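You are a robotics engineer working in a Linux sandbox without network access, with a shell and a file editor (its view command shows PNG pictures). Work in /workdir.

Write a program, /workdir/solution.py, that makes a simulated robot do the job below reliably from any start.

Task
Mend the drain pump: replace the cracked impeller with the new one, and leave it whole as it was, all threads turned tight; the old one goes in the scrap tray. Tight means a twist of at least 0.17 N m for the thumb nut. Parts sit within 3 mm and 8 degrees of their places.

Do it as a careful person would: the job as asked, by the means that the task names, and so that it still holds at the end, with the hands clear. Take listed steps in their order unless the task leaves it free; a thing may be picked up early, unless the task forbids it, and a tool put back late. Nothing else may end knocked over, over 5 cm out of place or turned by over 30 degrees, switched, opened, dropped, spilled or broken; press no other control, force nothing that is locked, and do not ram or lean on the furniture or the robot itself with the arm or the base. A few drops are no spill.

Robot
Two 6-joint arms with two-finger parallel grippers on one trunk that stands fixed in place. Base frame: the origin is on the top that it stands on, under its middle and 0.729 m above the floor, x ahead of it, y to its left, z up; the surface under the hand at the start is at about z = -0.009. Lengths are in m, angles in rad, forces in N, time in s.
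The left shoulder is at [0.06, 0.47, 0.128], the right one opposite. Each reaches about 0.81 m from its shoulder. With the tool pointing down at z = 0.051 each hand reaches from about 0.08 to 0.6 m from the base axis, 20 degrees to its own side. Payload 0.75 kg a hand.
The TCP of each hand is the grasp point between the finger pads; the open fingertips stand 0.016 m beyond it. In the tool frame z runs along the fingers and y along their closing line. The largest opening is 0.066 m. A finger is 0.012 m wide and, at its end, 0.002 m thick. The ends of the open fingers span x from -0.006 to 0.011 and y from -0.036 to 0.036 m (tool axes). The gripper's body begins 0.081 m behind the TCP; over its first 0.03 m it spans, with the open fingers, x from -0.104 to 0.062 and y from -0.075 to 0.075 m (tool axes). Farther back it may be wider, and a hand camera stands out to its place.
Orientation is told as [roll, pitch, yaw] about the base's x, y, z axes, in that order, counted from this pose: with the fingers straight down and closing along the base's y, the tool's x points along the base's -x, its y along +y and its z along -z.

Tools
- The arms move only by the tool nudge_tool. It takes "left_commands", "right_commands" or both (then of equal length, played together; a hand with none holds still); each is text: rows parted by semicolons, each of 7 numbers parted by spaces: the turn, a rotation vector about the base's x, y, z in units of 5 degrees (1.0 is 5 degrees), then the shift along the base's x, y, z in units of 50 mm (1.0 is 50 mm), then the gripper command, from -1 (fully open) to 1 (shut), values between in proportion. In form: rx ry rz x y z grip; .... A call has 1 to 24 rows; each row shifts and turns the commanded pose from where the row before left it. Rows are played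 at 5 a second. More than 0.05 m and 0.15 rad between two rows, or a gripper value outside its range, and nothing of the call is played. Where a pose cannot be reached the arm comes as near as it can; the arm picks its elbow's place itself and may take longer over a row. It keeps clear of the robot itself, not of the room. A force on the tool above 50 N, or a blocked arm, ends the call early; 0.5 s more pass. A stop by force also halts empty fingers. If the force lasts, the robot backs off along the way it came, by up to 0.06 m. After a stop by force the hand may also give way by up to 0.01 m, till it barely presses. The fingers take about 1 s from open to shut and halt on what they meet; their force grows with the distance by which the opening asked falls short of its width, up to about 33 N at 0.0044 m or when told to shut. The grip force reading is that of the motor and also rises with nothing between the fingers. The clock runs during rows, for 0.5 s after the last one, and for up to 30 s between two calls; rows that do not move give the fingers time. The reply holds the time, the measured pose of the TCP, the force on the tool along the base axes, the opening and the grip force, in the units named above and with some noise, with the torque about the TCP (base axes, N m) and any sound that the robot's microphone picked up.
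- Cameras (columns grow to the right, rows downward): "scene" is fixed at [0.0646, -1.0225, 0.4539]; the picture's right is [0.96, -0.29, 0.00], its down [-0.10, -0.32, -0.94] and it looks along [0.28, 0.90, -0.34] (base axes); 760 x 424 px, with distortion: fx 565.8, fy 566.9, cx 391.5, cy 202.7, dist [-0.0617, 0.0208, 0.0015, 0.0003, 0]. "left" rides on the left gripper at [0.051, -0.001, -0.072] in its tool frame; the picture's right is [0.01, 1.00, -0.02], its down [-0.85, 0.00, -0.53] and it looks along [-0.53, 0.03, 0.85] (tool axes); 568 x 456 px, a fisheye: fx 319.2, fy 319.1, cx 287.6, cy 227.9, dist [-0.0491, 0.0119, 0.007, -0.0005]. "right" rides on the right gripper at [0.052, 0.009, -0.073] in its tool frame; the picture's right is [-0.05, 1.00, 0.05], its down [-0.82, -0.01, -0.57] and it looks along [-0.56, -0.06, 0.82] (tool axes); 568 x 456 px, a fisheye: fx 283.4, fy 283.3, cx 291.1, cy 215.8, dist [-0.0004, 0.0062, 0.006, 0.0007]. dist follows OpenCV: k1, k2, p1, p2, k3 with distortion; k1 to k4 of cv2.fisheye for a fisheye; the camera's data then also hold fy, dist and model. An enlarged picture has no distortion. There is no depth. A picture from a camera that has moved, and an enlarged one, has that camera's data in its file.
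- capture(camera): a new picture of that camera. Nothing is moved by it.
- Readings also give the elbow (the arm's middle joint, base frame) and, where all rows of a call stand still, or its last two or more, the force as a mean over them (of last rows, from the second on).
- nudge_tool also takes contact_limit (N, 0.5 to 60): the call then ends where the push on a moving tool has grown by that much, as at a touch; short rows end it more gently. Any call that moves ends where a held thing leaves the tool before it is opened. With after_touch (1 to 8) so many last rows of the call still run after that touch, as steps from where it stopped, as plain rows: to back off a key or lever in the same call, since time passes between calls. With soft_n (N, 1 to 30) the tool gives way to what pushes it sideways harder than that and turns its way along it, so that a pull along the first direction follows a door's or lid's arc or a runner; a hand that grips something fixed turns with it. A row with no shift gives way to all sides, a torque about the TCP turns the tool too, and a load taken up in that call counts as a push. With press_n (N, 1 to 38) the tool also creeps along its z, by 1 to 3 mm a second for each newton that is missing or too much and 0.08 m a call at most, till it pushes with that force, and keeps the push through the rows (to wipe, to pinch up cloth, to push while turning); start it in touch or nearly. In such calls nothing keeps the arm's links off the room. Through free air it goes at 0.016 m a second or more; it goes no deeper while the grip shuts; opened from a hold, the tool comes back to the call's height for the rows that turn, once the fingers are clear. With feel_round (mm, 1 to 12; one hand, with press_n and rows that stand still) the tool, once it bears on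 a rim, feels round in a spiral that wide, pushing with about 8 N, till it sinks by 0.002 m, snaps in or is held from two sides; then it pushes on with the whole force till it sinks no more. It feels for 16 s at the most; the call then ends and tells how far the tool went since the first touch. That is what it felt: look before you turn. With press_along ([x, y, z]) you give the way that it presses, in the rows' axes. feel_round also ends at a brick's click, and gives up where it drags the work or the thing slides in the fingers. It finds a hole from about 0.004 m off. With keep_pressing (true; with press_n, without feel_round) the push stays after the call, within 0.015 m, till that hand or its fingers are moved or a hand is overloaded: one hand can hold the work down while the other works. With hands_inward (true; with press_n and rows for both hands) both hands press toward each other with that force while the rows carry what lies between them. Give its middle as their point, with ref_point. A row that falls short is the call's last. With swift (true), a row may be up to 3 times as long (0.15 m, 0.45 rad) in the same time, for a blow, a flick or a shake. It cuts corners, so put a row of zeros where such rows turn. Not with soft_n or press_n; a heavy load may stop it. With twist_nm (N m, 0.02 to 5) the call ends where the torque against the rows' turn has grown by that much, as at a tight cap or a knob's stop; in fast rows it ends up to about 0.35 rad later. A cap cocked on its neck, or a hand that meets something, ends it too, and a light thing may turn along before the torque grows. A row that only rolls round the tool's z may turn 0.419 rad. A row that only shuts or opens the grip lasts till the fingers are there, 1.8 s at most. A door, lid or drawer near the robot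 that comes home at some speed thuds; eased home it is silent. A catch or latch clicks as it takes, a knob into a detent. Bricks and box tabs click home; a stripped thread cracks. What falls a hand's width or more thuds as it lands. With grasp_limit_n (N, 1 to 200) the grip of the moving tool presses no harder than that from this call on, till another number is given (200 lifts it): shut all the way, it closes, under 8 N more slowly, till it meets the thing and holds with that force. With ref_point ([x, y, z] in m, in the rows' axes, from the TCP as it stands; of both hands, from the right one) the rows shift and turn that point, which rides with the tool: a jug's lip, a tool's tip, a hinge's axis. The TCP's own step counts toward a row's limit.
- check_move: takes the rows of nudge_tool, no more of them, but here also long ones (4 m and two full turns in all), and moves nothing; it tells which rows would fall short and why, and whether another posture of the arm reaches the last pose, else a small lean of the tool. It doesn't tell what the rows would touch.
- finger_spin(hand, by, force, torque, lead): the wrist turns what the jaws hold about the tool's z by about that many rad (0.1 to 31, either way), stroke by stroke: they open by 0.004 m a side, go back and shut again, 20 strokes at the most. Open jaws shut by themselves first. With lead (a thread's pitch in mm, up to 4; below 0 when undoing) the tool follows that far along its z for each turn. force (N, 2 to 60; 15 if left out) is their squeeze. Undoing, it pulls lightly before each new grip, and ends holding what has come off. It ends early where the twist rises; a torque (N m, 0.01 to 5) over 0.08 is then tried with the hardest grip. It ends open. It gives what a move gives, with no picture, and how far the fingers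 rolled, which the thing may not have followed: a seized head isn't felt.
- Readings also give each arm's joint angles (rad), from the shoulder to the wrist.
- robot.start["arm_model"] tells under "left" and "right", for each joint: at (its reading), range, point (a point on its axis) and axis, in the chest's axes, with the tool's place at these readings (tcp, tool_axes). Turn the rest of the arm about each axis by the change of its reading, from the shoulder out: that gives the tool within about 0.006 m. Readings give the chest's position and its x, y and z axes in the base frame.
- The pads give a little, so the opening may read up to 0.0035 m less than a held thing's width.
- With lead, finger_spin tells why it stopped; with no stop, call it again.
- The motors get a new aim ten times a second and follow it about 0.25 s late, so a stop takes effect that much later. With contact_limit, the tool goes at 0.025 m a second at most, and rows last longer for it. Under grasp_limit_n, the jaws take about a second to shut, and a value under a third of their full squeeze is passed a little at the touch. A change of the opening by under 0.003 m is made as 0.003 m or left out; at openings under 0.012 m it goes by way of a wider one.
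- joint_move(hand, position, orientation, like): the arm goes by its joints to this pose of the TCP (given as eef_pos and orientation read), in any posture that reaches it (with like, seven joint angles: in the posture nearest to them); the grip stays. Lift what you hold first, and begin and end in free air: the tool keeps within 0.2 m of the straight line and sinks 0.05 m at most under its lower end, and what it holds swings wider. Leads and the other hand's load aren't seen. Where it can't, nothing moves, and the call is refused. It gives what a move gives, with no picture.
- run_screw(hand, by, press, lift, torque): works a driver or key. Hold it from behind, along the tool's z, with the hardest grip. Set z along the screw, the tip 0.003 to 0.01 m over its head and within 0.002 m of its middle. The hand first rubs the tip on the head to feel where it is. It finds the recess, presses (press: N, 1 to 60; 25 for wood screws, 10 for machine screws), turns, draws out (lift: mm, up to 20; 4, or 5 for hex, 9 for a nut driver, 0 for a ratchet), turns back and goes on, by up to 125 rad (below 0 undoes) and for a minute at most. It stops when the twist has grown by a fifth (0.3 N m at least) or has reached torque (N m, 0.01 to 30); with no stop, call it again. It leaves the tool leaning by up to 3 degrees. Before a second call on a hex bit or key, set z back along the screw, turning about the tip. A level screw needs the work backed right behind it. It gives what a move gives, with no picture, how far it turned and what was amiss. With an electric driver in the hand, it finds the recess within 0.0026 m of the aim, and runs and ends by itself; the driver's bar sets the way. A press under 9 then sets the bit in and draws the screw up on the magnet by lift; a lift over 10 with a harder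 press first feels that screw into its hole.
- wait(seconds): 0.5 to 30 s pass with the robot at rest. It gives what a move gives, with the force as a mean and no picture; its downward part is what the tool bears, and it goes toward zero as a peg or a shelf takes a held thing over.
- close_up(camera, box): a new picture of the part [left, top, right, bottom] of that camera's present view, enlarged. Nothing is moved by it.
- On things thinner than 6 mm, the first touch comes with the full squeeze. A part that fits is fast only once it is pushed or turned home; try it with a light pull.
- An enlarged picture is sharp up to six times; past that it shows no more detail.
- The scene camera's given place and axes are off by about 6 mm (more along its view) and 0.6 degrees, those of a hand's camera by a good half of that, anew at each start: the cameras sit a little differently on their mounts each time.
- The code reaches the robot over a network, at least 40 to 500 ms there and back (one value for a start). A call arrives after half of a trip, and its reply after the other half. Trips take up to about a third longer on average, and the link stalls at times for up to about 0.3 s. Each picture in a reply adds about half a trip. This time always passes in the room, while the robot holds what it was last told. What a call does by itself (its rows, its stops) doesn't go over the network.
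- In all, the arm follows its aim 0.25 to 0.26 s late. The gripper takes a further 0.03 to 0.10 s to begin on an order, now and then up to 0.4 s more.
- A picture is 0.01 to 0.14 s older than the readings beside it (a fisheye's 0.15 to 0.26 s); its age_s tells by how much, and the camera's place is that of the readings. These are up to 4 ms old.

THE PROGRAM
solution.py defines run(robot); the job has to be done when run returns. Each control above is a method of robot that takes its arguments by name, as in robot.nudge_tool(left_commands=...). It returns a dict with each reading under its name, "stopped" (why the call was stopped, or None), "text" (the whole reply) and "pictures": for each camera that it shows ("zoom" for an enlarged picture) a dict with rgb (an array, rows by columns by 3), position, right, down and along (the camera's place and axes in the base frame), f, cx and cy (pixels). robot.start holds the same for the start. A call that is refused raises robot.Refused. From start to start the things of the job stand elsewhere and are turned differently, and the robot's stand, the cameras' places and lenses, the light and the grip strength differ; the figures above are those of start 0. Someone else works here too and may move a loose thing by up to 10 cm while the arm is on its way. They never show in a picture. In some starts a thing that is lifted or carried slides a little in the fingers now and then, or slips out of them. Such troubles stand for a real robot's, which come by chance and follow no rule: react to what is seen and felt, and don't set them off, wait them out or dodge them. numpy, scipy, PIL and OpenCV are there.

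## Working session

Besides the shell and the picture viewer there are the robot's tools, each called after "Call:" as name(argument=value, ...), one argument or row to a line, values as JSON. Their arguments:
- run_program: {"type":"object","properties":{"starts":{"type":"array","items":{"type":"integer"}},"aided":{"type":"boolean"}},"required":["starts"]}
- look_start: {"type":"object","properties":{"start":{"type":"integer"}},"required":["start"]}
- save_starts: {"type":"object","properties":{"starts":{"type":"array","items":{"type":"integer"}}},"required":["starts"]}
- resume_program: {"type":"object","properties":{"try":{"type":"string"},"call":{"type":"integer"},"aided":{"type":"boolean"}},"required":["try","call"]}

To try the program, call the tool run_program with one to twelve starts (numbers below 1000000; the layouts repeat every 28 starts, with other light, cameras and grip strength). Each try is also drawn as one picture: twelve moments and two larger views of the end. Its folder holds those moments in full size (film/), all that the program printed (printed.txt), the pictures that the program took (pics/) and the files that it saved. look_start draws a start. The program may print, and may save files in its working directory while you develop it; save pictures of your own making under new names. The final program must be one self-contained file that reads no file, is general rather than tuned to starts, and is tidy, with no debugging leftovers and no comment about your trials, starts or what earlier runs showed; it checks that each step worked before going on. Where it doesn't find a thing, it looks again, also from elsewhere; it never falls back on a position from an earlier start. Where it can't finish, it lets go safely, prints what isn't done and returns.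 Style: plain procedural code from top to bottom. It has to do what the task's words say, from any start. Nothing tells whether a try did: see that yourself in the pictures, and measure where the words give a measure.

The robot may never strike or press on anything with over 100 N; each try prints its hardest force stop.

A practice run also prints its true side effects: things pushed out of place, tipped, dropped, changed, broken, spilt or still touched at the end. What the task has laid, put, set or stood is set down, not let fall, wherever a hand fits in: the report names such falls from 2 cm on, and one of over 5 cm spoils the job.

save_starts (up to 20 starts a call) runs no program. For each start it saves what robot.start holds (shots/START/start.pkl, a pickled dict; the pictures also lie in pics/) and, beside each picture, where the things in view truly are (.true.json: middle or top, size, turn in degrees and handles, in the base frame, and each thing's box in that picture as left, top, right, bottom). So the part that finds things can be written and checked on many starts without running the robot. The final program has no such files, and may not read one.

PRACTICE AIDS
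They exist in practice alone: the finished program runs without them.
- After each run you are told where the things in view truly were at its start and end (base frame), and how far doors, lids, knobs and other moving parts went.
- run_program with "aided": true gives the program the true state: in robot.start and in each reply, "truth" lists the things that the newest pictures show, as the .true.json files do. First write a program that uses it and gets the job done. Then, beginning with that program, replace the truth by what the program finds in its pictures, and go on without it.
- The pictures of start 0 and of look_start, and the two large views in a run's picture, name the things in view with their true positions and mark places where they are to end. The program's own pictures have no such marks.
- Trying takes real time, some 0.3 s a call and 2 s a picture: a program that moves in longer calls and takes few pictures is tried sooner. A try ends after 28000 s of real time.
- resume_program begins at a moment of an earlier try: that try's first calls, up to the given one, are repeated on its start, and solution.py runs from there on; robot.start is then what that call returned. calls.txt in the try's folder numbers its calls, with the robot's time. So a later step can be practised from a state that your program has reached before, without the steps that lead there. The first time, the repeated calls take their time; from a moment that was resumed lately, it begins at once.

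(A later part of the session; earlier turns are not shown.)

View /workdir/runs/043_start171/film.png

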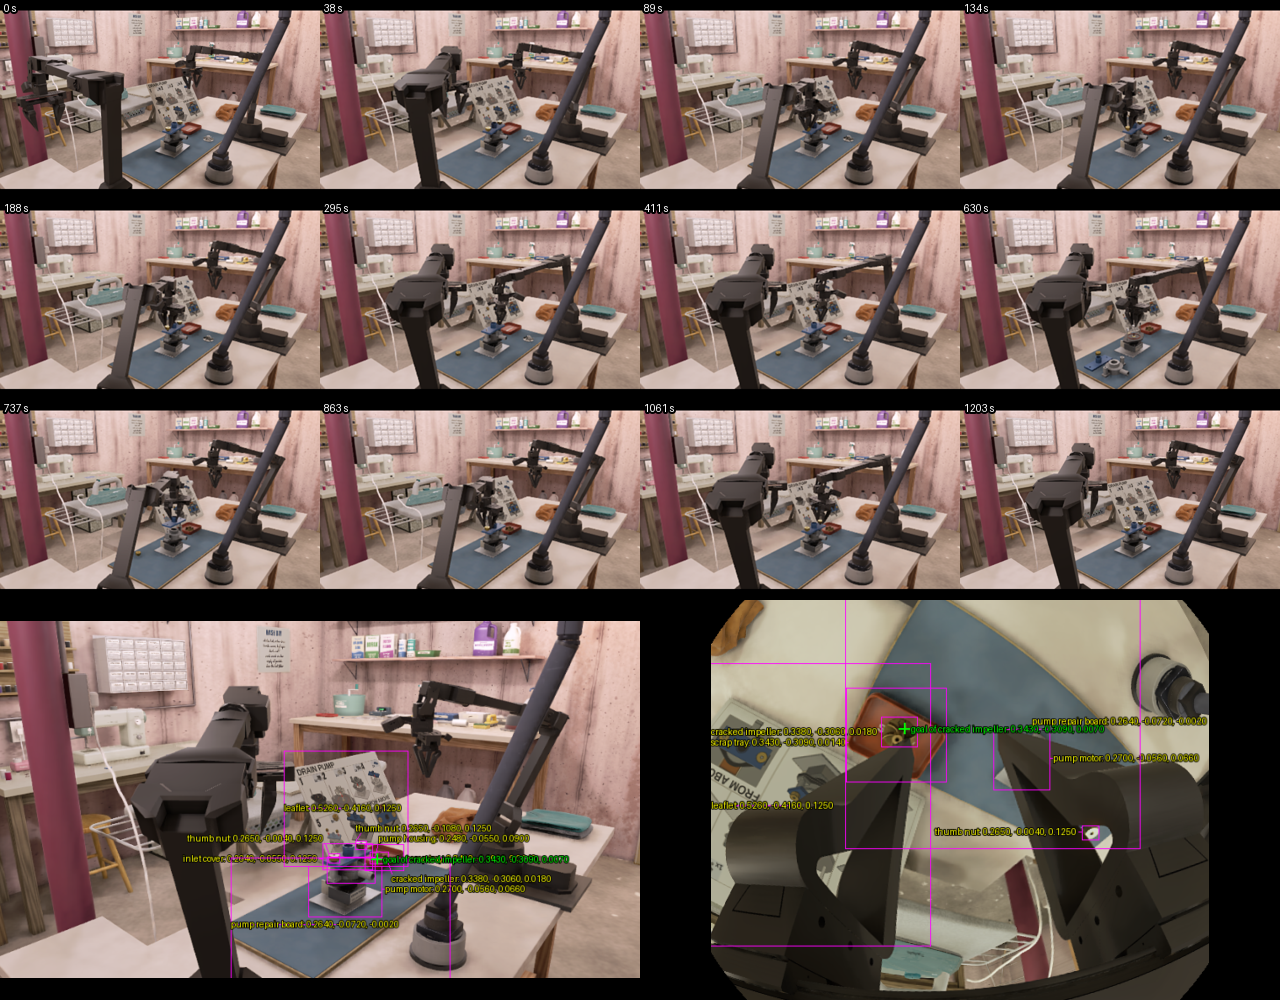

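View /workdir/runs/043_start176/film.png

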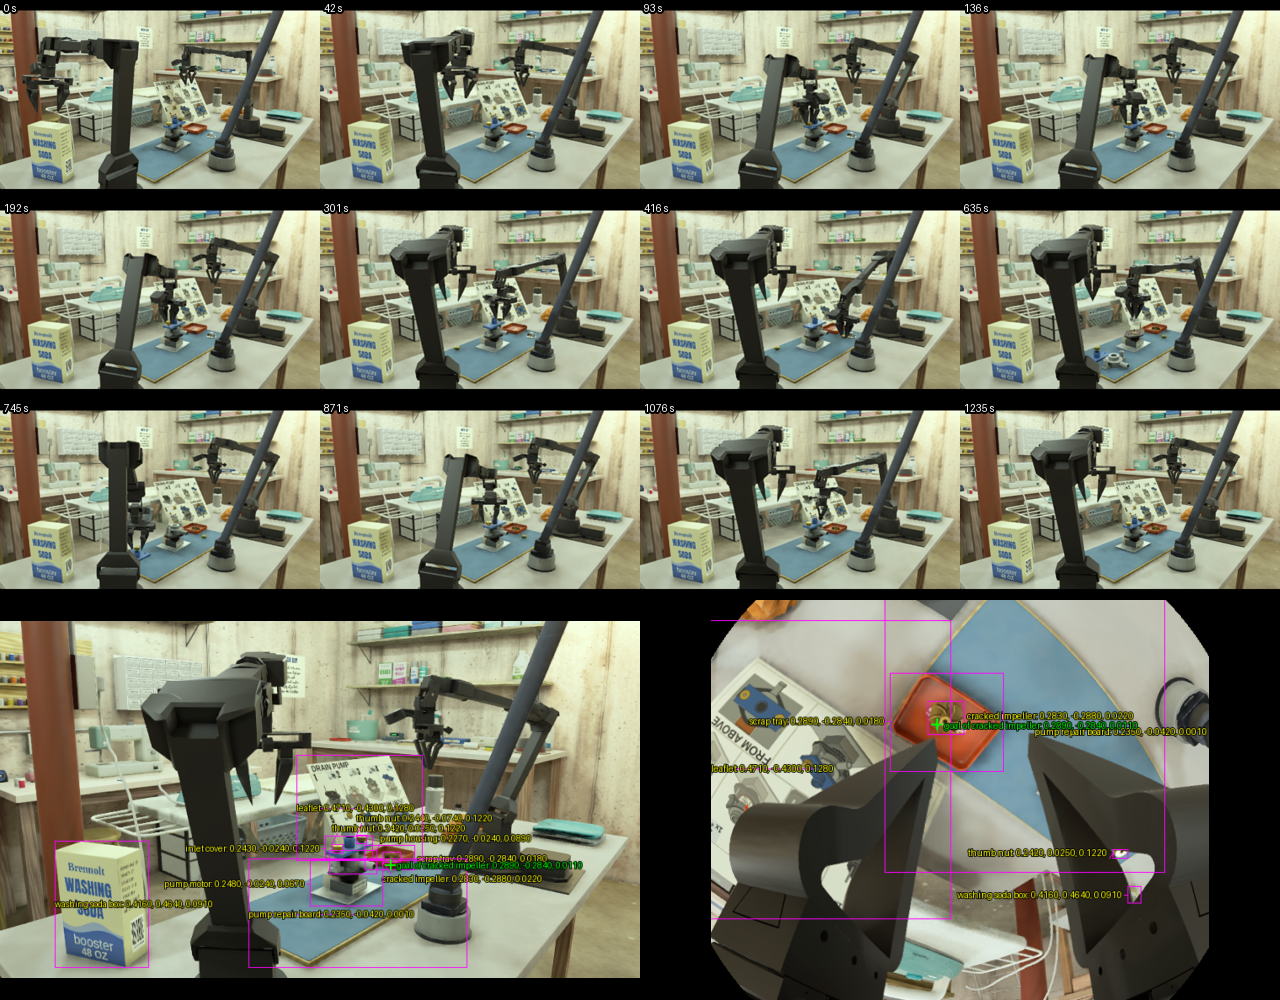

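View /workdir/runs/043_start177/film.png

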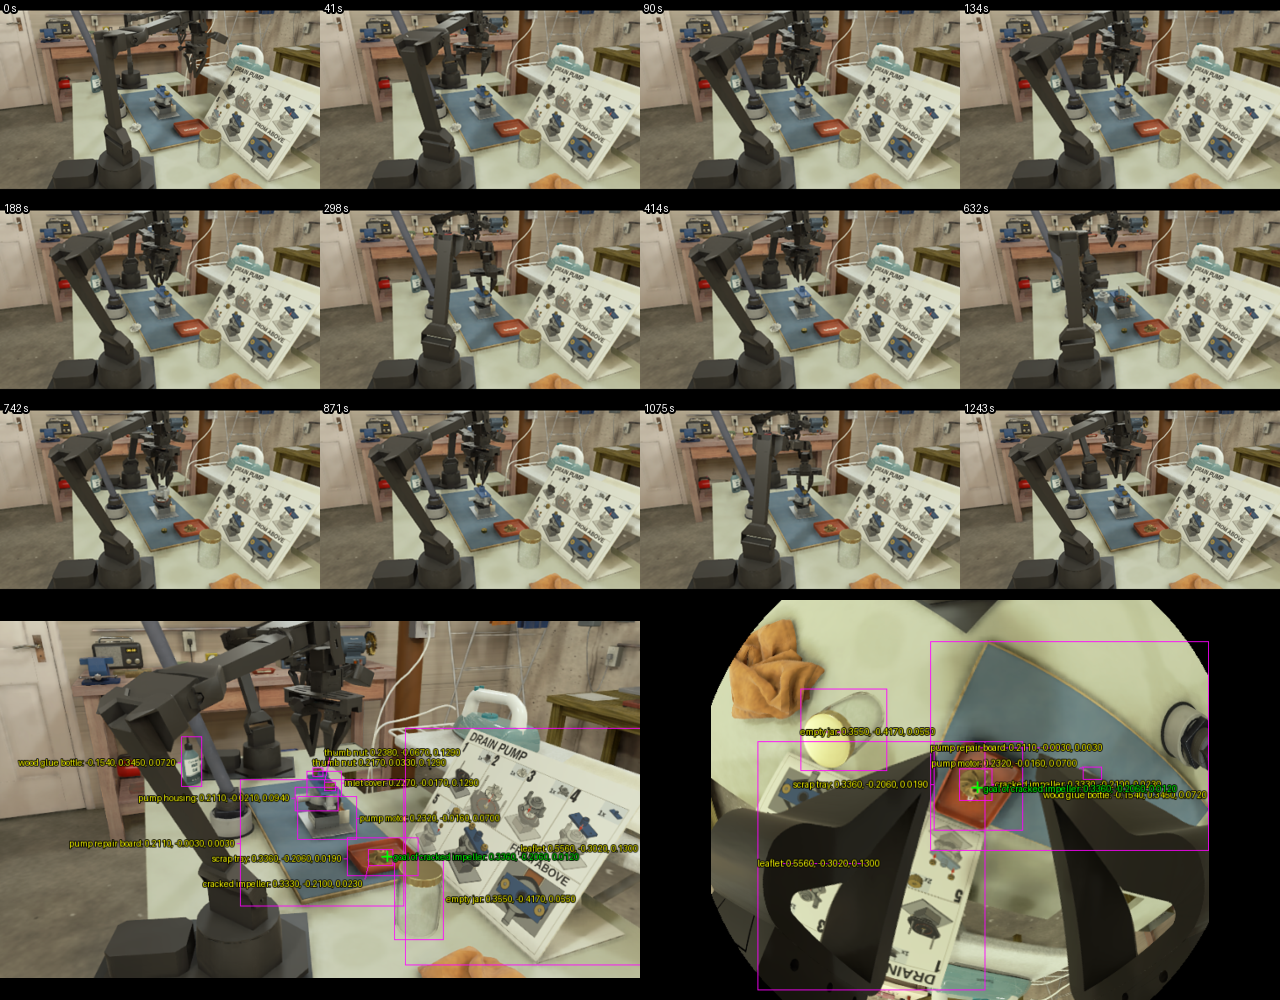

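View /workdir/runs/043_start173/film.png

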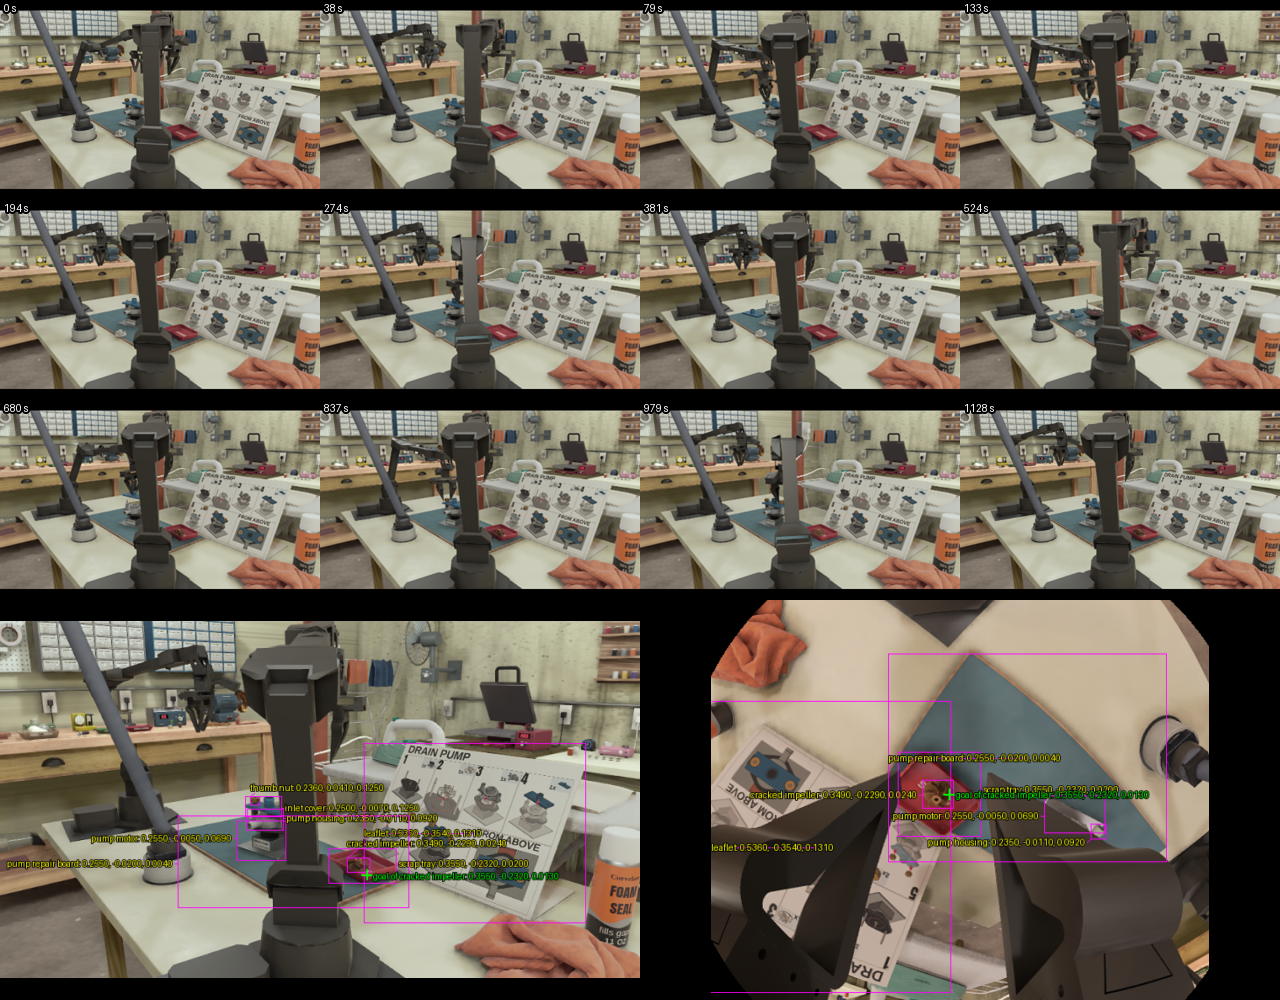

